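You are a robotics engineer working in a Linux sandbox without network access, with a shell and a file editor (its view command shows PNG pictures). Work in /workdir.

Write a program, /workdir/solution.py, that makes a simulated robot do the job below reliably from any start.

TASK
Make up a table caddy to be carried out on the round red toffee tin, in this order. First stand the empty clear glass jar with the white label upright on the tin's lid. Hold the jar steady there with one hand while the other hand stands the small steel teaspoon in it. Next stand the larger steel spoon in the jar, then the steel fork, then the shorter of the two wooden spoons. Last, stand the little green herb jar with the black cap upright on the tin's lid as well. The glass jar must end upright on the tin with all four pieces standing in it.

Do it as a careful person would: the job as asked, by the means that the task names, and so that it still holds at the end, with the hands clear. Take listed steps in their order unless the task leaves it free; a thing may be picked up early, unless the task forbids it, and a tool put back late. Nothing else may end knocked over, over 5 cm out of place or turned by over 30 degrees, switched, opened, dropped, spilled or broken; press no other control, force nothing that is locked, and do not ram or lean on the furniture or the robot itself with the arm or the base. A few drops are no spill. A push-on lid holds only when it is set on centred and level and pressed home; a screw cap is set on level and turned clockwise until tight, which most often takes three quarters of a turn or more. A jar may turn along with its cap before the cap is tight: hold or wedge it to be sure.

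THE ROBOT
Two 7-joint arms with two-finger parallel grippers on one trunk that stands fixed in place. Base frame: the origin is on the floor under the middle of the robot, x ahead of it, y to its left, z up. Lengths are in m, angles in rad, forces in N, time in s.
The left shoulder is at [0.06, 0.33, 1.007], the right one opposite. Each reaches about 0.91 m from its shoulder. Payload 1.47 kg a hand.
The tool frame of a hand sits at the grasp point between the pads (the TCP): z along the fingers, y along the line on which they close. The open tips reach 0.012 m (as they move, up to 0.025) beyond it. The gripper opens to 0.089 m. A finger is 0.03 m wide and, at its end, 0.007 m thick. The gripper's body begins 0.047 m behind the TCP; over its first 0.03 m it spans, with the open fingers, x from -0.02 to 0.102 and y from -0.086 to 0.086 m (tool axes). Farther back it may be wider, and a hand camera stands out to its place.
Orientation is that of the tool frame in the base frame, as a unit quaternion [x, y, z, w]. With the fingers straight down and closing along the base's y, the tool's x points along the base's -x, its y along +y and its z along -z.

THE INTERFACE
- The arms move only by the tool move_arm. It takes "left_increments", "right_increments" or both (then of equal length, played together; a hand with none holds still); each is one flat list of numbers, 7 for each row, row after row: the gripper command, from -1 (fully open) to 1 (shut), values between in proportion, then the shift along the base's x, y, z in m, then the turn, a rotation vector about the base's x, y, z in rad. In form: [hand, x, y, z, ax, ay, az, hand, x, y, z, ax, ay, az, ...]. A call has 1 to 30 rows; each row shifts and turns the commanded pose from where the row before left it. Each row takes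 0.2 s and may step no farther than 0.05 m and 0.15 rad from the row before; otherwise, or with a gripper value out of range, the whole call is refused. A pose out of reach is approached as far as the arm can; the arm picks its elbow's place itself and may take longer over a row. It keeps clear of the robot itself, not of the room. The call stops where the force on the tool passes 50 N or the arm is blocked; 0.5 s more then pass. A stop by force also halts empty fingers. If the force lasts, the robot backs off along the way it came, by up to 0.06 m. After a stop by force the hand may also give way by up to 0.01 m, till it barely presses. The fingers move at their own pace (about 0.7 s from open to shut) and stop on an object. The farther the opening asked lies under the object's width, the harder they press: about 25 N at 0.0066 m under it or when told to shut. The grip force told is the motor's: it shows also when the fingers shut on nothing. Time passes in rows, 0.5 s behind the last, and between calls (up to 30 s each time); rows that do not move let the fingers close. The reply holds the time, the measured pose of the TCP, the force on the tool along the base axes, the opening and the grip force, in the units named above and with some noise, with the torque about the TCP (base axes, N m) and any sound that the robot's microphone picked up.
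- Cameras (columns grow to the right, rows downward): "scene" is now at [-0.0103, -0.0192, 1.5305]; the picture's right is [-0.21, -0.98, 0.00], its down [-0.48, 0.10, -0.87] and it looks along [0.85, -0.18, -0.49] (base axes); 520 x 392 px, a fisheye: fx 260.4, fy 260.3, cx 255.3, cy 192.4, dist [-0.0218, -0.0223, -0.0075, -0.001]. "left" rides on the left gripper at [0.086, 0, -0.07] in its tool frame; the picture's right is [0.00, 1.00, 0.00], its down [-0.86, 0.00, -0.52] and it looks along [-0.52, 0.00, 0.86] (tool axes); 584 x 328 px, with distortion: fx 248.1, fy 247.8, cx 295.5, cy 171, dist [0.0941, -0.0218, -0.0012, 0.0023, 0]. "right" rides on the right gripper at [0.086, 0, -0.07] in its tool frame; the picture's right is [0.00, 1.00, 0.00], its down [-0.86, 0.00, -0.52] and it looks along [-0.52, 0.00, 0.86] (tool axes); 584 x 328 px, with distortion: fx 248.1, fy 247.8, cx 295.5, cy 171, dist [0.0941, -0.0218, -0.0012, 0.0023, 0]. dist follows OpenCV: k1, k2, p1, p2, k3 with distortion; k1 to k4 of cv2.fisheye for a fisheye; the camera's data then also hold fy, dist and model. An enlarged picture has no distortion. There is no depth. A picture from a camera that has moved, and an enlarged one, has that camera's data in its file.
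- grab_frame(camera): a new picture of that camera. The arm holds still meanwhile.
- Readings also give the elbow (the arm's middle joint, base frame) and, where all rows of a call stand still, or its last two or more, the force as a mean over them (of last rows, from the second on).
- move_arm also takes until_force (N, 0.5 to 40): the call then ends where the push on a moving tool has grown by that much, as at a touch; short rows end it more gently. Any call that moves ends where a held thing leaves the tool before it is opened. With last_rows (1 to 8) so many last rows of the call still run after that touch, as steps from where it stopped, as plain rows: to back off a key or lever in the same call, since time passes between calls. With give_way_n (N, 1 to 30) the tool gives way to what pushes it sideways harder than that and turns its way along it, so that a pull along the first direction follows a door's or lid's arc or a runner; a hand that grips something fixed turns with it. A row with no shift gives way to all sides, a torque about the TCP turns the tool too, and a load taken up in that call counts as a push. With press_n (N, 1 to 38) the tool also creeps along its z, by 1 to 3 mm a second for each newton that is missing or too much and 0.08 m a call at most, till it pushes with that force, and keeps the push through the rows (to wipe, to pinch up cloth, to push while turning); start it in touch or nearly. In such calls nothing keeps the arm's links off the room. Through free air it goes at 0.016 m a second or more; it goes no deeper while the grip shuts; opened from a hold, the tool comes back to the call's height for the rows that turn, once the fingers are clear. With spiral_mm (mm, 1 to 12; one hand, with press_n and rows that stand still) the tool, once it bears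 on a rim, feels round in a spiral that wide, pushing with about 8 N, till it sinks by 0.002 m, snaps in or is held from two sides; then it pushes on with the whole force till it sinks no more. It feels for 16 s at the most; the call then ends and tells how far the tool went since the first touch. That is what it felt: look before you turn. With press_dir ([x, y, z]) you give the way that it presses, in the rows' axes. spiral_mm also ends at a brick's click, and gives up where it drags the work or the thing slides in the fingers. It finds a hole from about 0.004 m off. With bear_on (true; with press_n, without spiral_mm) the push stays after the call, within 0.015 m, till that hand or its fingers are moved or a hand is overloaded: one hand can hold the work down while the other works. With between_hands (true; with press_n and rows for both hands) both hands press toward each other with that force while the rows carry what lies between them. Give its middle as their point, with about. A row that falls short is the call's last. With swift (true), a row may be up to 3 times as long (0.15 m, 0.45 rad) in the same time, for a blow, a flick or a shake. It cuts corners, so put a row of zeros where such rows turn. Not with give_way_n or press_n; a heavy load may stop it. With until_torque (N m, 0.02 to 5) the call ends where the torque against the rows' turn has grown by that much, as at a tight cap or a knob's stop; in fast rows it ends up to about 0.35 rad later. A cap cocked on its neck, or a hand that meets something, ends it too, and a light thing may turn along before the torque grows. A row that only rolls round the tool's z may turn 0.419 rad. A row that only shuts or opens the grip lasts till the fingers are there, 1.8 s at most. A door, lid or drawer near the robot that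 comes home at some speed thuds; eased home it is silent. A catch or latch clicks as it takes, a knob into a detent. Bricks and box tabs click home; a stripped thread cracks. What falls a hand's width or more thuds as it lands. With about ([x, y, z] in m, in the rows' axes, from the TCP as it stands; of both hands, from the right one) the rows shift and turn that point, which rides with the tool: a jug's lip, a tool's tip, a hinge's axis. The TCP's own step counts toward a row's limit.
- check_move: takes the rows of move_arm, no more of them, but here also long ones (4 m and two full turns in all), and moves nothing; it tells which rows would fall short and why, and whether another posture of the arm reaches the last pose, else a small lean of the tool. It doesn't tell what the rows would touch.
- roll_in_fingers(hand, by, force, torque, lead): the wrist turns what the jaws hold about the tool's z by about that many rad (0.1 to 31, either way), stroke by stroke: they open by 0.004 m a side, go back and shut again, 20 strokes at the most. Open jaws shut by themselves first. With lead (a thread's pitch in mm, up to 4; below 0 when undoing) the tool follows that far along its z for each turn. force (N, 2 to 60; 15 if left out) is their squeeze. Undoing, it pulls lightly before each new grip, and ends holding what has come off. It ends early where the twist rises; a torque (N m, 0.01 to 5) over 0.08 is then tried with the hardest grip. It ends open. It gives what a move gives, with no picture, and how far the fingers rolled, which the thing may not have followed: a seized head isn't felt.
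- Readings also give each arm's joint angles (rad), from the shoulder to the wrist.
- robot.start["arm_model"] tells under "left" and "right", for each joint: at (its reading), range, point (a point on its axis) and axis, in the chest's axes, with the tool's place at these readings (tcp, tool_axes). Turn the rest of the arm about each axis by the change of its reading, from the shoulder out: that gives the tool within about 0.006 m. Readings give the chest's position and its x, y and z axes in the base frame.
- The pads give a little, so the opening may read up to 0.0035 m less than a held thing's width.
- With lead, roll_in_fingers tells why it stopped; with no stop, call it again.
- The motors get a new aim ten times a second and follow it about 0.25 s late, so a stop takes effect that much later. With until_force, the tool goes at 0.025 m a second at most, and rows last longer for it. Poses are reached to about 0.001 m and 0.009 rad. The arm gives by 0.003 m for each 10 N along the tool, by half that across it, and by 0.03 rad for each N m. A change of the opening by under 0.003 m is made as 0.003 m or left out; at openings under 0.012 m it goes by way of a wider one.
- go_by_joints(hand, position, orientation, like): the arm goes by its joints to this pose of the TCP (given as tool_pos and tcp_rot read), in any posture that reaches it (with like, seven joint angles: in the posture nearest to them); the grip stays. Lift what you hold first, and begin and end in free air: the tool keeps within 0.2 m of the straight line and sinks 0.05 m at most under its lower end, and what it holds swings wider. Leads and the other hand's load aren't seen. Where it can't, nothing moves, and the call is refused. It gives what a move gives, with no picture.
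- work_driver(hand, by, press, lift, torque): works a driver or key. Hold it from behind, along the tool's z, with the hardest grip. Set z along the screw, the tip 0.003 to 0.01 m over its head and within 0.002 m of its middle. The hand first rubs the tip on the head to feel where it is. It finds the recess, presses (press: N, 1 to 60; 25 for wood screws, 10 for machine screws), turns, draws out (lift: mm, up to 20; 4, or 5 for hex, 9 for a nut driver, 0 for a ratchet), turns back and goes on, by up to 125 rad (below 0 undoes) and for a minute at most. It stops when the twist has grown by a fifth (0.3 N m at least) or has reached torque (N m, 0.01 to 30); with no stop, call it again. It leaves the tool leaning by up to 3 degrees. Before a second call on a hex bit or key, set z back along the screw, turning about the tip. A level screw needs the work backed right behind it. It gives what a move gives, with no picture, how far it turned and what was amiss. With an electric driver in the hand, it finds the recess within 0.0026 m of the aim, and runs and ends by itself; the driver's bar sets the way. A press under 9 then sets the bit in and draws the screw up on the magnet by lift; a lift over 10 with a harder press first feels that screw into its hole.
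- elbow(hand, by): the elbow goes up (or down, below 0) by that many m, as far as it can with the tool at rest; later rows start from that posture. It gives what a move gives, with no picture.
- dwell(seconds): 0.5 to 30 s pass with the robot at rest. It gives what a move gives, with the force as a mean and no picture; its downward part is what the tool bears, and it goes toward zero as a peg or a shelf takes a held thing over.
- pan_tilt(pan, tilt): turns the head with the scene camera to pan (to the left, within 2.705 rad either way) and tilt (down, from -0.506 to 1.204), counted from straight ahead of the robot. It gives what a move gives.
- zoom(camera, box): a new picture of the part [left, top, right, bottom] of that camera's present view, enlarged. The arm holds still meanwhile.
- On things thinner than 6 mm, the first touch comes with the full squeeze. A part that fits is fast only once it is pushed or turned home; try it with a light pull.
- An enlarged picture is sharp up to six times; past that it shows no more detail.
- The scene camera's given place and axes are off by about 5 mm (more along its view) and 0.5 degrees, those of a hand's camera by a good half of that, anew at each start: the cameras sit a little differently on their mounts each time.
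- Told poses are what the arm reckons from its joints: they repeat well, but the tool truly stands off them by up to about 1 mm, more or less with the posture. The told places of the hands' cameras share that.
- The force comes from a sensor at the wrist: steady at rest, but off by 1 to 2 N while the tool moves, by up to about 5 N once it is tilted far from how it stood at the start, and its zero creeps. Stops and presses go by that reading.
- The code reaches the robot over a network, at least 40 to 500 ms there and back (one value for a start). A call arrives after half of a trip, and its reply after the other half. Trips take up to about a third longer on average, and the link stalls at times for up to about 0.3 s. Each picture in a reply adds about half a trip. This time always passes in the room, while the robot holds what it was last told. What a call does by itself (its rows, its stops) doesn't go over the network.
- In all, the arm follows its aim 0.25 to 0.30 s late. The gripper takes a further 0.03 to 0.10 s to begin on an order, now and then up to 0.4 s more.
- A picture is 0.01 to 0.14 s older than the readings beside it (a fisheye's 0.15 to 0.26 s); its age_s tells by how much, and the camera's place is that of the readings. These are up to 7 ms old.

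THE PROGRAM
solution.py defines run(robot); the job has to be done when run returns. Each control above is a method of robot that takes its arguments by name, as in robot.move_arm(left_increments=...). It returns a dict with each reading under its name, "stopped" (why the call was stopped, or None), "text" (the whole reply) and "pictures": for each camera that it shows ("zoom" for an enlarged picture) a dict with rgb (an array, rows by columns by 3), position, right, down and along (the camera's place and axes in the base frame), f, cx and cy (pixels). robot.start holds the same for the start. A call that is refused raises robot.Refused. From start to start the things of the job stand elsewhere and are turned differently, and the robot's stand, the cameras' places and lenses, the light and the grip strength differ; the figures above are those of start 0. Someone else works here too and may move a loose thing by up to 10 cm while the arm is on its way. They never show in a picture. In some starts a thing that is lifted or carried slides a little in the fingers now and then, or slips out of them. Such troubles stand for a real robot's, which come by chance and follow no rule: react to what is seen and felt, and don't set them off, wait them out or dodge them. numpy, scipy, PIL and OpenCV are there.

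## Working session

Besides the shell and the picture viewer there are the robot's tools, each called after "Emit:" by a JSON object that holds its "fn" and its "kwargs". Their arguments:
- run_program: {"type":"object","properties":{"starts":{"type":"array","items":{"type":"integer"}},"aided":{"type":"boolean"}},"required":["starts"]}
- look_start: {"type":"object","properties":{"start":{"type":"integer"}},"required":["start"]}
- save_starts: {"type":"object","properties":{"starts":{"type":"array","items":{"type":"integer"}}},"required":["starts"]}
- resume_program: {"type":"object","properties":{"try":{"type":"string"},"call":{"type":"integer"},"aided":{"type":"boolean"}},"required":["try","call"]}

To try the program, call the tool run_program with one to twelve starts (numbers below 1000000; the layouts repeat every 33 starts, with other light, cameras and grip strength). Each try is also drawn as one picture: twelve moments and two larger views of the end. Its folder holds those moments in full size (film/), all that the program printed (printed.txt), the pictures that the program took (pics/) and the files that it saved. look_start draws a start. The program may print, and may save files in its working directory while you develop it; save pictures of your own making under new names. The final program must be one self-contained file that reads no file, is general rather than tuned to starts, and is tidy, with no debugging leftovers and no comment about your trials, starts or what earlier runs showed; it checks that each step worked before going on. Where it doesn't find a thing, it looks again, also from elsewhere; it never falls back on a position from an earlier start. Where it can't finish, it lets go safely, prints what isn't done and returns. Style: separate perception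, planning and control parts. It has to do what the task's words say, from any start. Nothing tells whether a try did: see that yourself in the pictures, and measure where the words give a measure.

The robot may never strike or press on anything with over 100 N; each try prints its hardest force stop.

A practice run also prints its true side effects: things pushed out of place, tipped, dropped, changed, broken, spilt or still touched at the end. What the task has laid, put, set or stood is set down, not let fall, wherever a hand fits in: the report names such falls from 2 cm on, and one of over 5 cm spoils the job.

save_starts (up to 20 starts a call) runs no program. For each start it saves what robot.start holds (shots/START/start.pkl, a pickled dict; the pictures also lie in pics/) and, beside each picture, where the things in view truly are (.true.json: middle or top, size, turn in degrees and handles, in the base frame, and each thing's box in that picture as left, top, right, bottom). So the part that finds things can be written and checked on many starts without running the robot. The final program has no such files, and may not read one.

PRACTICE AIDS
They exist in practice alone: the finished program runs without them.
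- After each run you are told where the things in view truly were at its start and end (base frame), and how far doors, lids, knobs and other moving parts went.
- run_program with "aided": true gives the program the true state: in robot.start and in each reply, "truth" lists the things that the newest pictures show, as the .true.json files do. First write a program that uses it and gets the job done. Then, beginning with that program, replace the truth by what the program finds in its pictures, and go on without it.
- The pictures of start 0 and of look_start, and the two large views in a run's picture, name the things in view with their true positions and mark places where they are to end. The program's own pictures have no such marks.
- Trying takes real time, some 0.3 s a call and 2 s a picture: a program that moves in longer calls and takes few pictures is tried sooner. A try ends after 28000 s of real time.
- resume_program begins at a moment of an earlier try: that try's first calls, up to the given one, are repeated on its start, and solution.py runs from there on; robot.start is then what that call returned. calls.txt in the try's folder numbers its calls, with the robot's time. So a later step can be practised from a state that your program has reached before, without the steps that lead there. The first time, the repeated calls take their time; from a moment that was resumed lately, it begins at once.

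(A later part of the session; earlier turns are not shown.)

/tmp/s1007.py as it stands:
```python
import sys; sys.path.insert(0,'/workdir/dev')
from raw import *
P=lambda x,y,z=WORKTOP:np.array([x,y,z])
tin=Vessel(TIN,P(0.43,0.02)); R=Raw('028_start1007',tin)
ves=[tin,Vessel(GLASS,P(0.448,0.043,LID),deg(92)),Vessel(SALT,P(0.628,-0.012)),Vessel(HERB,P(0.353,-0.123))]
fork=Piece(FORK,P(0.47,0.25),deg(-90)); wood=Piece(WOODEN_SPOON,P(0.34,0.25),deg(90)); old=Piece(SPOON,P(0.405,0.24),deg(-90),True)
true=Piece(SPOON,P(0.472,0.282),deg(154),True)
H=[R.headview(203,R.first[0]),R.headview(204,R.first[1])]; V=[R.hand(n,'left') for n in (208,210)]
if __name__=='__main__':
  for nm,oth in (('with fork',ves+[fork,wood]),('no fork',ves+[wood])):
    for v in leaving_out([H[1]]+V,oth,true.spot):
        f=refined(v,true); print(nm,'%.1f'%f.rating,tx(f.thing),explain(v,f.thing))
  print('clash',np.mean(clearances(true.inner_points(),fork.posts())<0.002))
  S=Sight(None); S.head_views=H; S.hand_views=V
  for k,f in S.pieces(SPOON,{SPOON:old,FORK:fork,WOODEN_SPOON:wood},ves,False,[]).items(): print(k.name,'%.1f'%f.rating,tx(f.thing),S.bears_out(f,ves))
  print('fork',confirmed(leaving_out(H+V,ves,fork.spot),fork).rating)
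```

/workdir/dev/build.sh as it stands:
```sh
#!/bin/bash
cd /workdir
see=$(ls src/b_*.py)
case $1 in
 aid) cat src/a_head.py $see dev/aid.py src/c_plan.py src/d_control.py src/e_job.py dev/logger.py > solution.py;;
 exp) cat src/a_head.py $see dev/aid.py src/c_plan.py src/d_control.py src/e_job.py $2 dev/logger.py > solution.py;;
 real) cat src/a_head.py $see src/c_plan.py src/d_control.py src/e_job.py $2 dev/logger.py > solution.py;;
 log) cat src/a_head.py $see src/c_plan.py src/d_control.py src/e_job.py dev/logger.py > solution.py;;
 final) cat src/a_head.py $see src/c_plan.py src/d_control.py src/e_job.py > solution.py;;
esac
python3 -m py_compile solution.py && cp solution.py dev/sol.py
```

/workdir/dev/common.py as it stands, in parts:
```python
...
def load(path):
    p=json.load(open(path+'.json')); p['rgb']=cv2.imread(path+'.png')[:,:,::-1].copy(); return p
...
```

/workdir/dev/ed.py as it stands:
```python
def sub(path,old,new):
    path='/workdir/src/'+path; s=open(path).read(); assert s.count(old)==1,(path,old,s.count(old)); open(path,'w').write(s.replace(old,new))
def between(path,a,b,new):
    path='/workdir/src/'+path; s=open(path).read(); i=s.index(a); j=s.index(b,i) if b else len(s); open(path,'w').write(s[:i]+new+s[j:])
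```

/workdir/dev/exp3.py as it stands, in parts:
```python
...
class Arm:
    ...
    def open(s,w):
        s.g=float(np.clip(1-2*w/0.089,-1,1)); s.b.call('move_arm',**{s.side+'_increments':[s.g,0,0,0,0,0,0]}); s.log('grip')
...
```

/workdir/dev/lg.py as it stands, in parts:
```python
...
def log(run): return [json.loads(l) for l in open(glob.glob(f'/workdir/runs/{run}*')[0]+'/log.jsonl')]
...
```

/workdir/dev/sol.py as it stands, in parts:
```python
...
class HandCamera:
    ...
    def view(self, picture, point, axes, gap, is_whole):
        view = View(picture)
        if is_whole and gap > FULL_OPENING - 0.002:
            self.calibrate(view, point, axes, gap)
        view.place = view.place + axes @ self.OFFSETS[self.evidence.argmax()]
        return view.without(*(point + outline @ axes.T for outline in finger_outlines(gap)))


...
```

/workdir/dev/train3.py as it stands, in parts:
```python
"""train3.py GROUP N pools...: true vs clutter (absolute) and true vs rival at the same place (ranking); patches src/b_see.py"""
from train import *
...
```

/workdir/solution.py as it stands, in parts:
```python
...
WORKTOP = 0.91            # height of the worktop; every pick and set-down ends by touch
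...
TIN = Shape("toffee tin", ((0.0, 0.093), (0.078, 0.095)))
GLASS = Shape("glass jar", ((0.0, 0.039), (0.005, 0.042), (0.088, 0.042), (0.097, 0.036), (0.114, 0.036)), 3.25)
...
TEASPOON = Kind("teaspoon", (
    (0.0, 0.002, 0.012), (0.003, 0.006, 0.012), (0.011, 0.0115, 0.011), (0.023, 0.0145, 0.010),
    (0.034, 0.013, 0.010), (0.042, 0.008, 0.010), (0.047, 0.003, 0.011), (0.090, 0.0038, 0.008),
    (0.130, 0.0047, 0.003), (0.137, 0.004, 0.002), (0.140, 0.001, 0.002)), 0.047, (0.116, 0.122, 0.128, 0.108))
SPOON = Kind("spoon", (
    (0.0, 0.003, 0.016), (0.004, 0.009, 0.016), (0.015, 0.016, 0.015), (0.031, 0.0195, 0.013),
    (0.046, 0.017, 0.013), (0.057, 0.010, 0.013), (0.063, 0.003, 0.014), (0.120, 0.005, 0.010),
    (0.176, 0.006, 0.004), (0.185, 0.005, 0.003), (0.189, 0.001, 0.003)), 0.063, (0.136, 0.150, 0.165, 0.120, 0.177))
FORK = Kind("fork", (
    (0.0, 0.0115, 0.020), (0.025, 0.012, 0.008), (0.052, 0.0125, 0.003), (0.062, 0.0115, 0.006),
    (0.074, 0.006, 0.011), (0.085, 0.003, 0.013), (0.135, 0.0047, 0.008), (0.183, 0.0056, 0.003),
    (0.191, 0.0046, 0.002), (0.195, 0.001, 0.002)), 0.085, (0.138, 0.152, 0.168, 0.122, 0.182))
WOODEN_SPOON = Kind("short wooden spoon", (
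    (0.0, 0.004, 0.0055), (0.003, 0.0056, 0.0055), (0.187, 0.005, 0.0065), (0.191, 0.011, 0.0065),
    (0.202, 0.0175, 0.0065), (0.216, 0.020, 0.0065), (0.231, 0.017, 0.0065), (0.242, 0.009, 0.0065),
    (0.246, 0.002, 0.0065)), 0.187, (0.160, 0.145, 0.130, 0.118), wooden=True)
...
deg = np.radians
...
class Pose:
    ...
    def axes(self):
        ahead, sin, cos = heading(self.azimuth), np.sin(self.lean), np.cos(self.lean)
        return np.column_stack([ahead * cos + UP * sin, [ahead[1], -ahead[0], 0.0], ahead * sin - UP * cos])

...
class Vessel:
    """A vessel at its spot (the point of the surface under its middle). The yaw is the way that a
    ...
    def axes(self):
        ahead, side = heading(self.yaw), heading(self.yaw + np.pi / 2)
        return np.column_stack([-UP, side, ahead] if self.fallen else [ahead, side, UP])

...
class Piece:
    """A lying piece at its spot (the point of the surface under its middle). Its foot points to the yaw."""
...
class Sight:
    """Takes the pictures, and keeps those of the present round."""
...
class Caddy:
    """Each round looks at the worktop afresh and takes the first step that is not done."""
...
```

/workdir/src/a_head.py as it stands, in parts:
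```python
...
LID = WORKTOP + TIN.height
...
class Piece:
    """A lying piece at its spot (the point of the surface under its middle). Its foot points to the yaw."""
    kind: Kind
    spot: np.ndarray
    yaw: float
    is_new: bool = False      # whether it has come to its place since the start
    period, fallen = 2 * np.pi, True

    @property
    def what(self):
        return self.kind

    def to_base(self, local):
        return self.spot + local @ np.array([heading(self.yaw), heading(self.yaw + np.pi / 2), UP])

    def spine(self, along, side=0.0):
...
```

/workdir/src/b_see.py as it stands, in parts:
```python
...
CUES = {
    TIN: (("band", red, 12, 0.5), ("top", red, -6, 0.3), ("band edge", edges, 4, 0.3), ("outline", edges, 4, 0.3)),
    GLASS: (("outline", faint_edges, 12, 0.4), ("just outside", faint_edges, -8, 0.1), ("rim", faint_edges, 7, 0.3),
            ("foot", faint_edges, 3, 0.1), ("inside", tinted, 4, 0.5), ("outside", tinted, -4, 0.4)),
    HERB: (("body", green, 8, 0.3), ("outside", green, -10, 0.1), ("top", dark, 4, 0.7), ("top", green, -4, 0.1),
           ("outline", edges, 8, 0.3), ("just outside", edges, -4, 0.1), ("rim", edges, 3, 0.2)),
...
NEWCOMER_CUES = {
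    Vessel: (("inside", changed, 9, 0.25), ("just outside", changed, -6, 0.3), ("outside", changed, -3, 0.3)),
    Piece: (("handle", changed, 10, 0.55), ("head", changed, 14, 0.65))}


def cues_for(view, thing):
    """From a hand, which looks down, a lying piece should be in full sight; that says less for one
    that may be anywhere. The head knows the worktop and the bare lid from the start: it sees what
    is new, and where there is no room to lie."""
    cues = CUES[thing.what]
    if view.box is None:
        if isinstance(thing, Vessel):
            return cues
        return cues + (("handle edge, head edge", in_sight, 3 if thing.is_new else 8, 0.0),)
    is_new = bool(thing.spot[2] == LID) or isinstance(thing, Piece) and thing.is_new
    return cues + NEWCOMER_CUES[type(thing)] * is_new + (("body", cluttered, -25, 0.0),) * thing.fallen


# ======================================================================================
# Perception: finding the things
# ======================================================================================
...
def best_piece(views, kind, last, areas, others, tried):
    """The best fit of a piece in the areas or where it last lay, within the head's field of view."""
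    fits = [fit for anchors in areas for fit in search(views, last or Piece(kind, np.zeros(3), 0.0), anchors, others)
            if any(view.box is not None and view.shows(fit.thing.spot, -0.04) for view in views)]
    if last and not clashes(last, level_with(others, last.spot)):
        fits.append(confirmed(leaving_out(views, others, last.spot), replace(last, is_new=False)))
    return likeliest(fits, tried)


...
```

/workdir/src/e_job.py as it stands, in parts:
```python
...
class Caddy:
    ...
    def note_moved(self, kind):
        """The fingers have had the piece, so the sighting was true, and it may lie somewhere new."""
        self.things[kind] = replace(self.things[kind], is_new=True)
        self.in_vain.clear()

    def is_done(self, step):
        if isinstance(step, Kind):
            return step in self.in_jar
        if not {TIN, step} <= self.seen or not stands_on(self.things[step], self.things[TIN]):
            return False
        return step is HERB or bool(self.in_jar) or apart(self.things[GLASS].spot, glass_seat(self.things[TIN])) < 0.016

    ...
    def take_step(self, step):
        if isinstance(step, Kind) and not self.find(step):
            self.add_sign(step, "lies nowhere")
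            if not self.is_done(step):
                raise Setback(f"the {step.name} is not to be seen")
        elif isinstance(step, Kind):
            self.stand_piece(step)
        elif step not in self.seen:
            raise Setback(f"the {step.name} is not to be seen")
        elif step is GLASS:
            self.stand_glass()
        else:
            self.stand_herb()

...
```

View /workdir/dev/v.png

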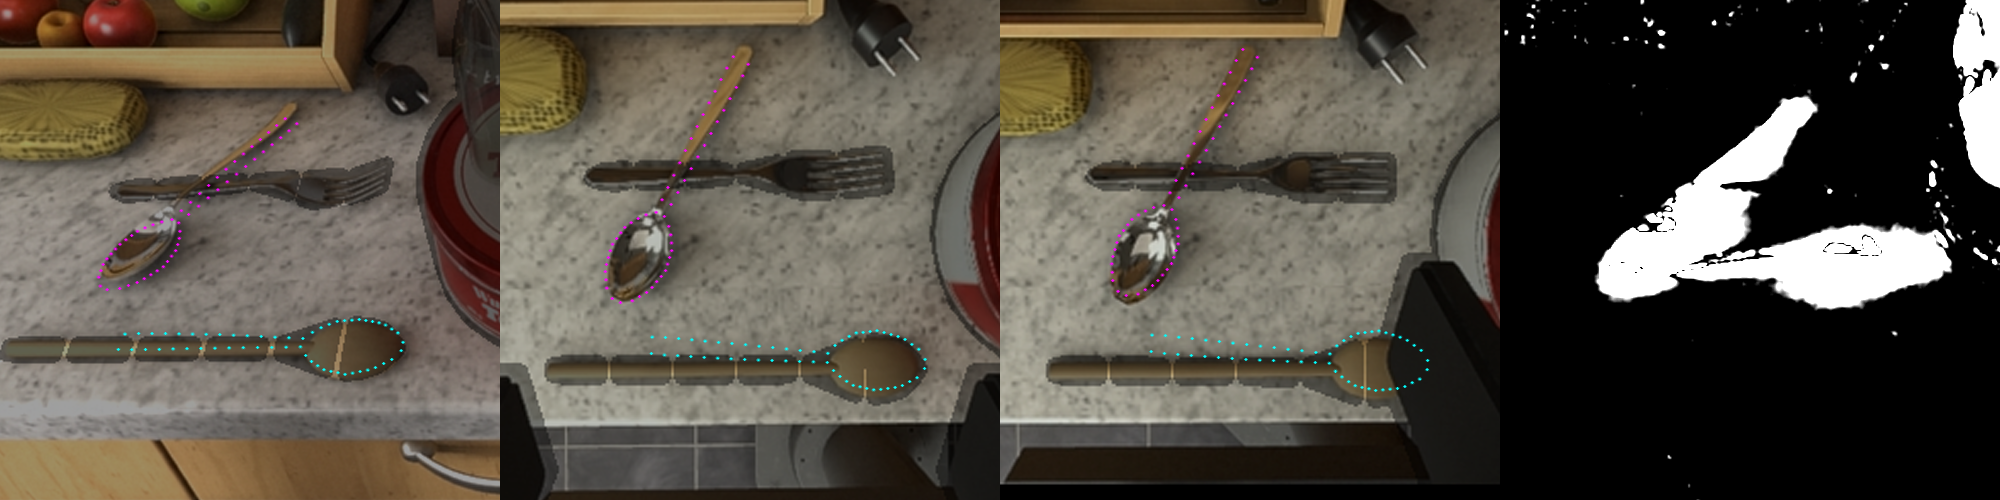

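```bash
cd /workdir/dev; cat > nw4.py <<'E'
import pickle,numpy as np,itertools
R=pickle.load(open('/tmp/nw3.pkl','rb')); np.set_printoptions(precision=1,suppress=True,linewidth=220)
def score(views,cap=99,gain=1,beside=0,sight=0,hand=False,pcap=99,past=0):
    s=0
    for head,C in views:
        if hand and head: continue
        for k,c in C.items():
            if k=='vis': s+=0 if head else sight*(c-1); continue
            n,l,w=k
            if l=='changed': c*=gain if w>0 else beside if n=='by the handle' else past if n.startswith('past') else 0
            elif w<0 and l!='cluttered': c=max(c,-cap)
            elif w>0: c=max(c,-pcap)
            s+=c
    return s
def ev(show=False,**k):
    T=[];F=[];G=[];H=[]
    for run,n,t,C in R:
        b=lambda lab:max([(score(v,**k),i) for i,(l,p,v) in enumerate(C) if l==lab],default=(-99,0))
        T.append(b('T')[0]);F.append(b('F')[0]);G.append(b('G')[0]);H.append(score(C[b('T')[1]][2],hand=True,**k))
    T,F,G,H=map(np.array,(T,F,G,H)); ok=T>-90; te=np.array([r[2][0][:2]=='te' for r in R])
    print(k,'miss',(~ok).sum(),'\n   T',np.sort(T[ok&te])[:7],'F',-np.sort(-F[te])[:7],'T-F',np.sort((T-F)[ok])[:6],'T-G',np.sort((T-G)[ok])[:5],'H',np.sort(H[ok])[:4],'\n   big T',T[~te],'F',F[~te])
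    if show:
        for i in np.argsort(T-np.maximum(F,G))[:10]: print(R[i][0],R[i][1],R[i][2],'%.1f %.1f %.1f'%(T[i],F[i],G[i]))
if __name__=='__main__':
    ev(True)
    for k in (dict(cap=3),dict(cap=2),dict(cap=2,gain=1.5),dict(cap=3,gain=1.5),dict(cap=2,gain=1.5,sight=6),dict(cap=2,gain=1.5,sight=6,past=4),dict(cap=2,gain=1.5,sight=6,past=4,beside=4),dict(cap=2,gain=2,sight=6,past=6,beside=6),dict(cap=2,gain=1,sight=6)): ev(**k)
E
for i in $(seq 50); do [ -f /tmp/nw3.pkl ] && [ -s /tmp/nw3.pkl ] && break; sleep 5; done; cat /tmp/nw3.out; python3 nw4.py
```

```text
{} miss 2 
   T [10.7 12.5 13.4 13.8 14.6 15.1 15.2] F [14.9 12.1 10.4  9.2  9.1  8.5  7.6] T-F [-8.9 -2.4 -0.7  4.2  7.   7.4] T-G [11.8 19.4 25.9 28.  28.4] H [1.1 3.5 4.8 7. ] 
   big T [29.9 34.  15.2 33.3 34.  31.6 -2.  -4.1] F [-27.8   4.9   3.9 -12.6 -17.   -2.7  -1.3   4.7]
019_start113 101 ('teaspoon', array([0.6, 0.1, 0.9]), np.float64(-1.9198621771937625)) -99.0 4.9 -99.0
016_start72 183 ('teaspoon', array([ 0.5, -0.2,  0.9]), np.float64(2.4609142453120048)) -99.0 1.9 -99.0
1007 0 ('spoon', array([0.5, 0.3, 0.9]), np.float64(2.6878070480712677)) -4.1 4.7 -99.0
025_start230 240 ('teaspoon', array([ 0.7, -0.2,  0.9]), np.float64(-0.15707963267948966)) 12.5 14.9 -99.0
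1007 0 ('spoon', array([0.5, 0.3, 0.9]), np.float64(2.6878070480712677)) -2.0 -1.3 -99.0
015_start11 119 ('teaspoon', array([ 0.6, -0.3,  0.9]), np.float64(0.03490658503988659)) 16.4 12.1 -99.0
017_start108 58 ('teaspoon', array([ 0.6, -0.2,  0.9]), np.float64(0.017453292519943295)) 14.6 7.6 -99.0
024_start207 126 ('teaspoon', array([ 0.5, -0.2,  0.9]), np.float64(-0.29670597283903605)) 10.7 3.4 -99.0
023_start191 59 ('teaspoon', array([ 0.6, -0.2,  0.9]), np.float64(2.5830872929516078)) 13.8 5.1 2.0
026_start230 91 ('teaspoon', array([ 0.7, -0.2,  0.9]), np.float64(-0.17453292519943295)) 15.3 6.5 -99.0
{'cap': 3} miss 2 
   T [10.7 12.5 13.4 13.8 15.1 15.2 15.3] F [15.8 14.9 13.3 12.1 10.4  9.2  8.5] T-F [-2.4 -2.1  1.8  3.8  4.   6.8] T-G [11.8 20.8 25.9 28.  28. ] H [4.  4.8 6.  7. ] 
   big T [29.9 34.  15.2 33.3 34.  31.6  0.5  2.7] F [-27.8   4.9   3.9 -12.6 -17.   -2.7  -1.3   4.7]
{'cap': 2} miss 2 
   T [10.9 12.5 13.4 13.8 15.1 15.2 15.3] F [17.8 14.9 14.3 12.1 10.4  9.3  8.7] T-F [-2.4  0.5  2.2  4.5  5.   5.6] T-G [11.8 23.5 25.9 26.3 28. ] H [4.9 5.  7.  7. ] 
   big T [29.9 34.  15.2 33.3 34.  31.8  3.2  5.2] F [-27.8   4.9   3.9 -12.6 -17.   -2.6  -1.3   4.7]
{'cap': 2, 'gain': 1.5} miss 2 
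   T [14.4 14.4 14.8 16.2 16.6 16.8 17. ] F [18.8 18.  16.8 15.1 14.4 14.  13.3] T-F [-3.7  4.   4.2  5.3  6.4  7.8] T-G [12.3 26.1 27.  27.9 28.9] H [4.9 5.  7.  7. ] 
   big T [32.3 37.5 15.7 37.4 38.3 35.2  6.1  8.1] F [-30.2   8.6   3.9 -10.9 -15.4  -0.4  -0.3   4.1]
{'cap': 3, 'gain': 1.5} miss 2 
   T [14.2 14.4 14.8 16.2 16.6 16.8 17. ] F [18.  16.8 15.8 15.1 14.4 13.8 13.2] T-F [-3.7  1.4  3.1  3.7  7.1  8.1] T-G [12.3 23.3 27.  28.9 29.6] H [4.  4.8 6.  7. ] 
   big T [32.3 37.5 15.7 37.4 38.3 35.   3.4  5.5] F [-30.2   8.6   3.9 -10.9 -15.4  -0.9  -0.3   4.1]
{'cap': 2, 'gain': 1.5, 'sight': 6} miss 2 
   T [14.4 14.4 14.8 16.2 16.6 16.8 17. ] F [18.8 18.  16.8 15.1 14.4 13.  12.4] T-F [-3.7  4.2  5.3  6.   6.5  7.8] T-G [14.1 26.1 27.  27.9 28.9] H [4.3 4.9 6.4 7. ] 
   big T [32.3 37.5 15.7 37.4 38.3 35.2  5.5  7.5] F [-31.1   7.6   0.4 -11.8 -16.2  -0.4  -1.    1.5]
{'cap': 2, 'gain': 1.5, 'sight': 6, 'past': 4} miss 2 
   T [ 9.2 13.1 13.8 14.4 14.8 14.9 15. ] F [16.6 13.8 13.5 13.2 12.7 12.5 10.7] T-F [-4.6  6.1  6.4  7.6  8.3  8.6] T-G [13.  26.9 27.  28.8 28.9] H [4.3 4.9 6.4 7. ] 
   big T [31.2 36.7 17.9 39.7 40.7 35.4  7.7  9.7] F [-31.6   8.3   1.5  -9.5 -14.   -1.5   1.3   3.6]
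{'cap': 2, 'gain': 1.5, 'sight': 6, 'past': 4, 'beside': 4} miss 2 
   T [ 8.6 12.5 13.4 13.5 14.9 15.1 15.1] F [16.3 13.  11.4 11.3 10.8 10.7 10.5] T-F [-2.7  5.   5.6  7.8  8.   9.1] T-G [13.5 27.2 27.8 28.8 29.7] H [4.3 4.9 6.4 7. ] 
   big T [31.2 36.4 17.9 39.  40.  35.1  6.9  9. ] F [-31.    6.5   1.7  -9.8 -14.2  -1.7   1.3   4. ]
{'cap': 2, 'gain': 2, 'sight': 6, 'past': 6, 'beside': 6} miss 2 
   T [ 7.6 13.1 13.4 13.5 14.  14.5 15.1] F [16.1 15.3 14.2 13.5 13.  11.5 11.1] T-F [-3.5  6.8  7.   7.7  8.2  9. ] T-G [13.6 28.5 29.3 31.  32.6] H [4.3 4.9 6.4 7. ] 
   big T [33.1 39.4 19.6 43.9 45.2 38.4 10.5 12.6] F [-32.4   9.6   2.3  -7.1 -11.5  -0.1   3.5   5.8]
{'cap': 2, 'gain': 1, 'sight': 6} miss 2 
   T [10.9 12.5 13.4 13.8 15.1 15.2 15.3] F [17.8 14.9 14.3 12.1 10.4  8.7  8.3] T-F [-2.4  2.2  2.5  4.7  5.   5.6] T-G [13.7 23.5 25.9 26.3 28. ] H [4.3 4.9 6.4 7. ] 
   big T [29.9 34.  15.2 33.3 34.  31.8  2.6  4.6] F [-29.2   3.9   0.4 -13.5 -17.9  -2.6  -2.1   2.2]
```

```bash
cd /workdir/dev; cat exp7.py | head -60; python3 - <<'E'
from lg import *
import glob,numpy as np
for d in sorted(glob.glob('/workdir/runs/02[1-6]*')):
    run=d.split('/')[-1]; L=log(run)
    for a,e in zip(L,L[1:]):
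        if e['call']!='move_arm': continue
        st=' '.join(e['stack']); s=e.get('stopped') or ''
        side='right' if 'right_increments' in e['args'] else 'left'
        if 'left the tool' in s:
            nxt=[t for x in L[e['n']:e['n']+25] for t in x.get('truth',[]) if t['name'] in('teaspoon',) and 'centre' in t]
            print(run,e['n'],side[0],[x.split(':')[0] for x in e['stack'][3:6]][-2:],s[11:22],e['args'].get(side+'_increments'),'%.1f'%(e['clock']-a['clock']),np.round(e[side+'_tool_pos'],2),nxt[-1]['centre'] if nxt and side=='right' else '')
E
```

```text
_stand_herb=Caddy.stand_herb
def _topple(self):
    Caddy.stand_herb=_stand_herb
    rng=np.random.default_rng(int(abs(self.things[HERB].spot[0])*1e6))
    arm,_=self.arms_for(self.things[HERB].spot); glass=self.things[GLASS]; seat=herb_seat(self.things[TIN],glass,arm.sign)
    self.grip_jar(arm,HERB,seat,azimuth_of(glass.spot-seat)+deg([0,15,-15]))
    up=arm.pose.moved(0.05*UP); az=deg(rng.choice([0,20,170,180])); print('topple',np.degrees(az))
    lay=Pose(self.things[TIN].spot+[rng.uniform(0.02,0.07),-0.155,0.07],az,arm.pose.lean-np.pi/2)
    arm.go(up,up.at(1.1),replace(lay.at(1.1),azimuth=up.azimuth),lay.at(1.1),lay)
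    arm.feel(lay.at(0.92)); arm.let_go()
    raise Setback('test topple')
Caddy.stand_herb=_topple
021_start137 171 r ['go', 'pick_up_piece'] row 5 (righ 5 1.4 [ 0.55 -0.18  1.02] [0.578, -0.179, 0.917]
021_start146 30 r ['go', 'stand_jar'] row 6 (righ 10 1.9 [ 0.64 -0.18  1.07] [0.48, -0.18, 0.917]
021_start146 94 r ['go', 'pick_up_piece'] row 3 (righ 5 1.2 [ 0.51 -0.18  0.98] [0.564, -0.176, 0.917]
021_start163 136 l ['go', 'pick_up_piece'] row 5 (left 5 1.8 [0.52 0.24 1.01] 
021_start163 162 l ['put_back', 'park'] row 8 (left 30 2.6 [0.51 0.22 1.06] Traceback (most recent call last):
  File "<stdin>", line 11, in <module>
KeyError: 'clock'
```

```bash
cd /workdir/dev; python3 - <<'E'
from lg import *
import glob,numpy as np
D=[]
for d in sorted(glob.glob('/workdir/runs/01[5-9]*')+glob.glob('/workdir/runs/02[0-6]*')):
    run=d.split('/')[-1]
    try: L=log(run)
    except Exception: continue
    for a,e in zip(L,L[1:]):
        if e['call']!='move_arm': continue
        s=e.get('stopped') or ''; F=[x.split(':')[0] for x in e['stack'][3:6]]
        side='right' if 'right_increments' in e['args'] else 'left'
        t0=next((x['clock'] for x in L[e['n']-1::-1] if 'clock' in x),0)
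        if 'bring_to_mouth' in F and side=='right' and not s: D.append(e['args']['right_increments'])
        if 'left the tool' in s:
            nxt=[t for x in L[e['n']:e['n']+25] for t in x.get('truth',[]) if t['name'] in('teaspoon',) and 'centre' in t]
            tin=[t for x in L for t in x.get('truth',[]) if t['name']=='tin of toffees'][0]['centre']; o=np.r_[tin[:2],0.91]
            print(run[:3],run[9:],side[0],F[-1][:8],s[11:17],e['args'].get(side+'_increments'),np.round(e[side+'_tool_pos']-o,2),np.round(nxt[-1]['centre']-o,2) if nxt and side=='right' and F[-1]!='stand_jar' else '')
print(np.bincount(D))
E
grep -n "move_arm" ../runs/028_start100[024]/calls.txt | head -0; python3 - <<'E'
for r in (1000,1002,1004,1006):
    L=[l.split() for l in open(f'/workdir/runs/028_start{r}/calls.txt') if l[0].isdigit()]
    i=[k for k,l in enumerate(L) if l[3]=='elbow'][-1 if r==1006 else 0] if r!=1006 else [k for k,l in enumerate(L) if l[3]=='elbow'][1]
    print(r,[(l[3][0],round(float(l[1])-float(p[1]),1)) for p,l in zip(L[i+8:i+20],L[i+9:i+21])])
E
```

```text
015 11 l pick_up_ row 7  10 [0.01 0.3  0.13] 
015 11 l measure_ row 30 30 [-0.01  0.11  0.36] 
015 19 r pick_up_ row 6  10 [ 0.03 -0.17  0.12] [ 0.07 -0.18  0.01]
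016 19 r pick_up_ row 5  5 [ 0.03 -0.17  0.11] [ 0.08 -0.15  0.01]
016 19 r pick_up_ row 4  5 [ 0.03 -0.17  0.08] [ 0.08 -0.19  0.01]
016 72 r stand_pi row 26 28 [-0.01 -0.04  0.33] [ 0.03 -0.05  0.08]
017 104 r pick_up_ row 5  5 [ 0.07 -0.16  0.1 ] [ 0.11 -0.16  0.01]
017 104 l pick_up_ row 5  5 [-0.01  0.29  0.11] 
018 113 r pick_up_ row 3  5 [ 0.08 -0.15  0.07] [ 0.13 -0.13  0.01]
018 113 r fetch_te row 21 30 [ 0.02 -0.14  0.18] [-0.   -0.21  0.01]
018 113 r lower_in row 7  7 [0.04 0.04 0.32] [0.02 0.02 0.14]
019 113 r lower_in row 2  2 [0.02 0.03 0.33] [0.16 0.08 0.01]
019 113 l pick_up_ row 5  5 [-0.03  0.24  0.11] 
019 124 r pick_up_ row 5  5 [ 0.08 -0.15  0.1 ] [ 0.13 -0.15  0.01]
019 124 r fetch_te row 7  28 [ 0.02 -0.18  0.12] [ 0.1  -0.2   0.01]
019 124 r pick_up_ row 4  5 [ 0.05 -0.17  0.07] [ 0.11 -0.18  0.01]
019 126 l stand_pi row 30 30 [-0.01  0.09  0.35] 
020 113 r pick_up_ row 3  5 [ 0.09 -0.14  0.06] [ 0.13 -0.14  0.01]
020 115 r stand_ja row 6  11 [ 0.25 -0.16  0.17] 
020 115 r stand_ja row 6  11 [ 0.25 -0.16  0.16] 
021 137 r pick_up_ row 5  5 [ 0.08 -0.13  0.11] [ 0.11 -0.13  0.01]
021 146 r stand_ja row 6  10 [ 0.21 -0.15  0.16] 
021 146 r pick_up_ row 3  5 [ 0.08 -0.15  0.07] [ 0.13 -0.15  0.01]
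021 163 l pick_up_ row 5  5 [0.04 0.27 0.1 ] 
021 163 l park row 8  30 [0.03 0.25 0.15] 
023 174 r bring_to row 1  14 [ 0.02 -0.18  0.12] [ 0.14 -0.23  0.01]
023 174 r pick_up_ row 3  5 [ 0.15 -0.18  0.07] [ 0.15 -0.23  0.01]
023 187 r stand_ja row 6  6 [-0.11 -0.17  0.16] 
023 189 l pick_up_ row 5  5 [-0.03  0.26  0.1 ] 
024 203 l pick_up_ row 5  19 [0.02 0.28 0.12] 
024 203 l pick_up_ row 4  5 [0.05 0.29 0.09] 
024 207 r bring_to row 7  14 [ 0.   -0.08  0.27] [ 0.06 -0.17  0.01]
025 213 r pick_up_ row 5  7 [ 0.13 -0.15  0.11] [ 0.09 -0.17  0.01]
025 221 r pick_up_ row 5  5 [ 0.09 -0.15  0.11] [ 0.13 -0.16  0.01]
025 230 r stand_ja row 5  6 [ 0.21 -0.17  0.15] 
025 230 r pick_up_ row 1  1 [ 0.13 -0.14  0.03] [ 0.18 -0.15  0.01]
025 230 r pick_up_ row 5  5 [ 0.13 -0.14  0.12] [ 0.19 -0.18  0.01]
025 231 l pick_up_ row 5  5 [0.04 0.27 0.11] 
026 230 r pick_up_ row 5  5 [ 0.09 -0.15  0.1 ] [ 0.13 -0.17  0.01]
[ 0  0  0  0  0  0  0  0  0  0  0  0  0  0 35]
1000 [('m', 5.5), ('m', 1.5), ('m', 1.9), ('m', 3.9), ('z', 0.4), ('m', 3.9), ('z', 0.4), ('m', 5.2), ('m', 1.3), ('m', 1.9), ('m', 4.5), ('m', 1.3)]Traceback (most recent call last):
  File "<stdin>", line 3, in <module>
IndexError: list index out of range
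```

```bash
cd /workdir/dev; python3 - <<'E'
s=open('nw4.py').read()
s=s.replace("pcap=99,past=0):","pcap=99,past=0,scale=1,see=1):").replace("c=max(c,-cap)","c=max(c*scale,-cap)").replace("            elif w>0: c=max(c,-pcap)","            elif l=='in_sight': c*=see\n            elif w>0: c=max(c,-pcap)")
i=s.index("    ev(True)")
s=s[:i]+"    for k in (dict(cap=2,gain=2,see=8/3,past=5,beside=5),dict(scale=.33,gain=2,see=8/3,past=5,beside=5),dict(scale=.33,gain=2,see=8/3),dict(scale=.33,gain=2,see=8/3,past=5),dict(scale=.33,gain=1,see=8/3),dict(scale=.33,gain=1,see=8/3,past=4),dict(scale=.5,gain=2,see=8/3,past=6)): ev(**k)\n"
open('nw4.py','w').write(s)
E
python3 nw4.py
```

```text
{'cap': 2, 'gain': 2, 'see': 2.6666666666666665, 'past': 5, 'beside': 5} miss 2 
   T [14.  19.4 19.4 19.4 20.2 20.6 21.2] F [21.7 19.5 19.3 18.9 18.5 17.8 17.6] T-F [-3.7  6.9  7.3  8.2  8.7 10.1] T-G [16.  28.7 29.1 30.8 32. ] H [ 9.1  9.9 11.2 12. ] 
   big T [38.3 44.7 23.8 48.5 49.8 43.5 14.9 17.1] F [-28.5  14.7   7.5  -3.   -7.5   5.2   7.7  10.2]
{'scale': 0.33, 'gain': 2, 'see': 2.6666666666666665, 'past': 5, 'beside': 5} miss 2 
   T [14.8 15.7 16.2 16.6 17.2 17.4 18. ] F [22.2 21.1 20.7 20.5 19.8 19.3 18.9] T-F [-6.3  8.8  9.   9.9 10.4 11.3] T-G [14.5 27.9 29.7 30.8 31.8] H [10.3 10.3 10.8 11.5] 
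   big T [33.5 45.8 23.  44.3 45.  45.4 18.9 19.6] F [-31.4  12.4   4.8  -3.1  -8.2   6.6   7.6   9.2]
{'scale': 0.33, 'gain': 2, 'see': 2.6666666666666665} miss 2 
   T [18.3 19.9 20.2 20.4 21.4 21.9 21.9] F [29.5 27.1 26.  25.3 23.  21.3 21.2] T-F [-7.5  4.3  8.5 11.4 11.5 11.9] T-G [15.3 26.9 28.7 30.6 31.6] H [10.3 10.3 10.8 11.5] 
   big T [34.8 47.1 20.2 42.2 42.9 45.6 17.1 17.7] F [-34.2  13.9   3.3  -5.6 -10.9   8.4   4.7   6.3]
{'scale': 0.33, 'gain': 2, 'see': 2.6666666666666665, 'past': 5} miss 2 
   T [15.5 16.1 16.2 16.6 18.  18.3 18.4] F [24.2 23.8 21.9 21.9 21.4 20.5 20.2] T-F [-8.7  8.6  9.2 10.6 11.2 11.3] T-G [13.9 26.8 28.6 30.1 30.4] H [10.3 10.3 10.8 11.5] 
   big T [33.4 46.1 23.  45.1 45.8 45.8 19.9 20.5] F [-32.7  14.7   4.4  -2.7  -8.    7.    7.6   9.2]
{'scale': 0.33, 'gain': 1, 'see': 2.6666666666666665} miss 2 
   T [16.4 16.4 16.4 16.7 16.8 17.4 18.2] F [23.2 22.  20.9 20.  17.2 14.  13.7] T-F [-5.   5.3  5.8  7.8  8.8  9.4] T-G [14.4 24.6 26.9 27.7 28.4] H [10.3 10.3 10.8 11.5] 
   big T [30.  40.  19.3 34.1 34.2 38.8 11.3 12. ] F [-28.    6.5   3.3  -9.  -14.    3.8   2.5   4.1]
{'scale': 0.33, 'gain': 1, 'see': 2.6666666666666665, 'past': 4} miss 2 
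   T [13.1 13.2 13.4 13.7 14.2 15.6 16.4] F [19.  18.7 17.9 16.  15.6 14.9 12.4] T-F [-5.9  6.8  7.7  8.4  8.6  8.7] T-G [13.3 24.6 26.8 27.3 27.4] H [10.3 10.3 10.8 11.5] 
   big T [28.9 39.2 21.5 36.4 36.6 39.  13.6 14.2] F [-26.8   7.1   4.2  -6.7 -11.7   2.7   4.9   6.5]
{'scale': 0.5, 'gain': 2, 'see': 2.6666666666666665, 'past': 6} miss 2 
   T [14.  16.  16.1 16.3 17.8 18.1 19. ] F [23.  22.3 22.  21.3 18.7 18.5 18. ] T-F [-8.2  7.9  8.7  9.5  9.6  9.8] T-G [14.  27.1 28.8 30.9 30.9] H [ 9.4  9.6 10.8 11.5] 
   big T [34.4 45.7 23.8 46.7 47.6 45.3 18.1 18. ] F [-31.9  15.4   5.3  -2.1  -7.2   6.2   8.3  10.1]
```

```bash
cd /workdir/dev; python3 - <<'E'
from ed import *
sub('a_head.py','''    is_new: bool = False      # whether it has come to its place since the start
''','''    is_new: bool = False      # whether it has come to its place since the start
    is_lost: bool = False     # whether a search has missed it, so that it may lie against or across other things
''')
sub('b_see.py','''    Piece: (("handle", changed, 10, 0.55), ("head", changed, 14, 0.65))}
''','''    Piece: (("handle", changed, 10, 0.55), ("head", changed, 14, 0.65))}
LOST_CUES = (*NEWCOMER_CUES[Piece], ("past the end", changed, -5, 0.3), ("past the foot", changed, -5, 0.3))
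''')
between('b_see.py','def cues_for(','\n\n# =====','''def cues_for(view, thing):
    """From a hand, which looks down, a lying piece should be in full sight; that says less for one
    that may be anywhere. The head knows the worktop and the bare lid from the start: it sees what
    is new, and where there is no room to lie. For a lost piece that counts more than clear surroundings."""
    cues, is_lost = CUES[thing.what], isinstance(thing, Piece) and thing.is_lost
    if is_lost:
        cues = tuple((parts, layer, max(weight, weight / 3), level) for parts, layer, weight, level in cues)
    if view.box is None:
        if isinstance(thing, Vessel):
            return cues
        return cues + (("handle edge, head edge", in_sight, 3 if thing.is_new else 8, 0.0),)
    is_new = bool(thing.spot[2] == LID) or isinstance(thing, Piece) and thing.is_new
    return (cues + NEWCOMER_CUES[type(thing)] * is_new + LOST_CUES * is_lost
            + (("body", cluttered, -25, 0.0),) * thing.fallen)
''')
sub('b_see.py','replace(last, is_new=False)))','replace(last, is_new=False, is_lost=False)))')
sub('e_job.py','''        self.things[kind] = replace(self.things[kind], is_new=True)
        self.in_vain.clear()
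''','''        self.things[kind] = replace(self.things[kind], is_new=True, is_lost=False)
        self.in_vain.clear()

    def note_lost(self, kind):
        """A whole search has missed the piece. That counts as several tries."""
        self.tries += [kind, kind]
        if kind in self.things:
            self.things[kind] = replace(self.things[kind], is_new=True, is_lost=True)
''')
sub('e_job.py','''            if not self.is_done(step):
                raise Setback''','''            if not self.is_done(step):
                self.note_lost(step)
                raise Setback''')
E
./build.sh log; sed -i 's/old=Piece(SPOON,P(0.405,0.24),deg(-90),True)/old=Piece(SPOON,P(0.405,0.24),deg(-90),True,True)/; s/deg(154),True)/deg(154),True,True)/' /tmp/s1007.py; python3 /tmp/s1007.py | cut -c1-110; awk '$2>370 && $2<425' ../runs/028_start1007/calls.txt | paste - - - -; ls ../runs/028_start1007/pics | grep png | head -12 | tr '\n' ' '
```

```text
with fork 10.0 spoon(0.469 0.274 0.91|148) handle edge/faint 0.2; head edge/faint 1.2; head/busy -1.3; head ed
with fork 6.2 spoon(0.477 0.283 0.91|152) handle edge/faint 0.8; head edge/faint 0.8; head/busy 0.3; head edge
with fork 6.8 spoon(0.478 0.281 0.91|152) handle edge/faint 0.6; head edge/faint 1.0; head/busy 0.8; head edge
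no fork 13.0 spoon(0.475 0.279 0.91|152) handle edge/faint 0.1; head edge/faint 0.8; head/busy -0.6; head edge
no fork 6.3 spoon(0.477 0.283 0.91|152) handle edge/faint 0.3; head edge/faint 0.8; head/busy 0.3; head edge, 
no fork 9.3 spoon(0.477 0.283 0.91|154) handle edge/faint 0.2; head edge/faint 1.5; head/busy 1.2; head edge, 
clash 0.1
spoon 16.7 spoon(0.469 0.274 0.91|148) True
fork 22.23468165844679
142 370.5 s move_arm	143 370.7 s zoom	144 375.2 s move_arm	145 376.3 s move_arm
146 378.1 s move_arm	147 382.6 s move_arm	148 383.7 s move_arm	149 386.0 s move_arm
150 387.8 s move_arm	151 392.5 s move_arm	152 392.6 s zoom	153 392.9 s zoom
154 393.4 s zoom	155 396.3 s move_arm	156 396.5 s zoom	157 403.4 s move_arm
158 406.9 s move_arm	159 411.5 s move_arm	160 411.6 s zoom	161 416.6 s move_arm
162 417.7 s move_arm	163 419.4 s move_arm	164 423.5 s move_arm	
000_left.png 000_right.png 000_scene.png 002_scene.png 007_zoom.png 008_zoom.png 009_zoom.png 012_zoom.png 014_zoom.png 015_zoom.png 016_zoom.png 017_zoom.png 
```

```bash
cd /workdir/dev; awk '$1>162 && $1<176' ../runs/028_start1007/calls.txt | paste - - - -; python3 - <<'E'
import base64,json
src='''

import base64 as _b64
_OLD=[%s]
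_close_up=Sight.close_up
def _seeded(self,point,half,earlier=None):
    view=_close_up(self,point,half,earlier)
    if view.earlier is view and half in (0.27,0.19):
        raw=view.axes@self.head_error if self.head_error is not None else view.axes
        A,f,cx,cy,data=max(_OLD,key=lambda o:np.array(o[0])[2]@raw[2])
        old=cv2.imdecode(np.frombuffer(_b64.b64decode(data),np.uint8),1)[:,:,::-1]
        K=lambda f,cx,cy:np.array([[f,0,cx],[0,f,cy],[0,0,1.]])
        H=K(view.focal,*view.centre)@raw@np.array(A).T@np.linalg.inv(K(f,cx,cy)); print('seed',np.round(H[:2,2],1))
        e=copy(view); e.rgb=cv2.warpPerspective(np.ascontiguousarray(old),H,view.rgb.shape[1::-1],borderMode=cv2.BORDER_REPLICATE); e.earlier=e; e.drawings,e.layers={},{}
        view.earlier=e
    return view
Sight.close_up=_seeded
_init=Caddy.__init__
def _init2(self,robot):
    _init(self,robot); P=lambda x,y:np.array([x,y,WORKTOP])
    self.things.update({TIN:Vessel(TIN,P(0.43,0.02)),GLASS:Vessel(GLASS,np.array([0.448,0.043,LID]),deg(92)),SPOON:Piece(SPOON,P(0.405,0.24),deg(-90),True,True),FORK:Piece(FORK,P(0.47,0.25),deg(-90)),WOODEN_SPOON:Piece(WOODEN_SPOON,P(0.34,0.25),deg(90))})
    self.in_jar=[TEASPOON]
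Caddy.__init__=_init2
'''
L=[]
for n in (7,8,9):
    p=f'/workdir/runs/028_start1007/pics/{n:03d}_zoom'; j=json.load(open(p+'.json'))
    L.append(repr(([j['right'],j['down'],j['along']],j['f'],j['cx'],j['cy'],base64.b64encode(open(p+'.png','rb').read()).decode())))
open('exp8.py','w').write(src%','.join(L))
E
./build.sh real dev/exp8.py; ls -la ../solution.py
```

```text
163 419.4 s move_arm	164 423.5 s move_arm	165 425.2 s move_arm	166 427.3 s move_arm
167 429.1 s go_by_joints	168 429.4 s zoom	169 429.6 s zoom	170 430.2 s zoom
171 432.9 s move_arm	172 434.9 s move_arm	173 435.1 s zoom	174 441.9 s move_arm
175 442.1 s zoom			
-rw-r--r-- 1 agent agent 1829187 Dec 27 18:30 ../solution.py
```

Emit:
{"fn": "resume_program", "kwargs": {"try": "028_start1007", "call": 167, "aided": true}}

```text
start 1007: the program ran to its end; ended at 1219 s after 294 calls; force stops 0; side effects: lime was pushed out of place; lemon was pushed out of place; apricot was pushed out of place; picture: runs/029_start1007/film.png
truly, at the start (base frame, m): glass jar middle [0.617, -0.131, 0.967], turned 74.0 degrees; tin of toffees middle [0.43, 0.02, 0.949], turned -90.0 degrees; teaspoon middle [0.48, -0.13, 0.917], turned 0.0 degrees; glass jar top [0.617, -0.131, 0.914], turned 74.0 degrees; spoon middle [0.405, 0.24, 0.919], turned -90.0 degrees; fork middle [0.47, 0.25, 0.921], turned -90.0 degrees; short wooden spoon middle [0.34, 0.25, 0.916], turned 0.0 degrees; spice jar middle [0.353, -0.123, 0.959], turned 49.0 degrees; blender plug middle [0.562, 0.157, 0.927], turned -58.0 degrees; tomato middle [0.707, 0.24, 1.12], turned 61.0 degrees; salt lid middle [0.628, -0.012, 1.048], turned -142.0 degrees; scouring sponge middle [0.53, 0.41, 0.924]; tomato middle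 [0.604, 0.374, 0.954], turned 110.0 degrees; lime middle [0.646, 0.312, 0.96], turned -89.0 degrees; salt canister middle [0.628, -0.012, 0.981], turned -142.0 degrees; courgette middle [0.681, 0.232, 0.95], turned -90.0 degrees
truly, at the end (base frame, m): glass jar middle [0.448, 0.043, 1.045], turned 92.0 degrees; tin of toffees middle [0.43, 0.02, 0.949], turned -90.0 degrees; teaspoon middle [0.456, 0.054, 1.058], turned -89.0 degrees; glass jar top [0.448, 0.043, 0.992], turned 92.0 degrees; spoon middle [0.472, 0.282, 0.919], turned 154.0 degrees; fork middle [0.47, 0.25, 0.921], turned -90.0 degrees; short wooden spoon middle [0.34, 0.25, 0.916], turned 0.0 degrees; spice jar middle [0.353, -0.123, 0.959], turned 49.0 degrees; scouring sponge middle [0.53, 0.41, 0.924]; front right ring knob middle [0.314, -0.424, 0.812], turned to 0.0 degrees (shut 0.0, open 180.0); front left ring knob middle [0.314, -0.352, 0.812], turned to 0.0 degrees (shut 0.0, open 180.0); rear left ring knob middle [0.314, -0.496, 0.812], turned to 0.0 degrees (shut 0.0, open 180.0); tomato middle [0.619, 0.386, 0.954], turned 105.0 degrees; apricot middle [0.632, 0.425, 0.949], turned -99.0 degrees; rear right ring knob middle [0.314, -0.568, 0.812], turned to 0.0 degrees (shut 0.0, open 180.0); tomato middle [0.641, 0.468, 0.955], turned 156.0 degrees
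truly, parts that move: front right ring knob turns from 0 (shut) to 180 (open) degrees: 0 at the start, 0 to 0 on the way, 0 at the end; front left ring knob turns from 0 (shut) to 180 (open) degrees: 0 at the start, 0 to 0 on the way, 0 at the end; rear left ring knob turns from 0 (shut) to 180 (open) degrees: 0 at the start, 0 to 0 on the way, 0 at the end; rear right ring knob turns from 0 (shut) to 180 (open) degrees: 0 at the start, 0 to 0 on the way, 0 at the end; blender button slides from 0 (shut) to 2 (open) mm: -0 at the start, -0 to -0 on the way, -0 at the end; utensil drawer slides from 0 (shut) to 370 (open) mm: 0 at the start, 0 to 0 on the way, 0 at the end; oven heat knob turns from 0 (shut) to 220 (open) degrees: 0 at the start, 0 to 0 on the way, 0 at the end
seed [-0. -0.]
seed [408.7 -49.1]
seed [182.1  83.4]
Setback: the spoon is not where it was seen.
Setback: the left hand met something.
Setback: the spoon is not where it was seen.
Setback: the spoon is not where it was seen.
Setback: the spoon is not where it was seen.
Setback: the spoon is not to be seen.
Setback: the spoon is not where it was seen.
Setback: the spoon is not to be seen.
Setback: the spoon is not to be seen.
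Not in place: spoon, fork, short wooden spoon, herb jar.
```

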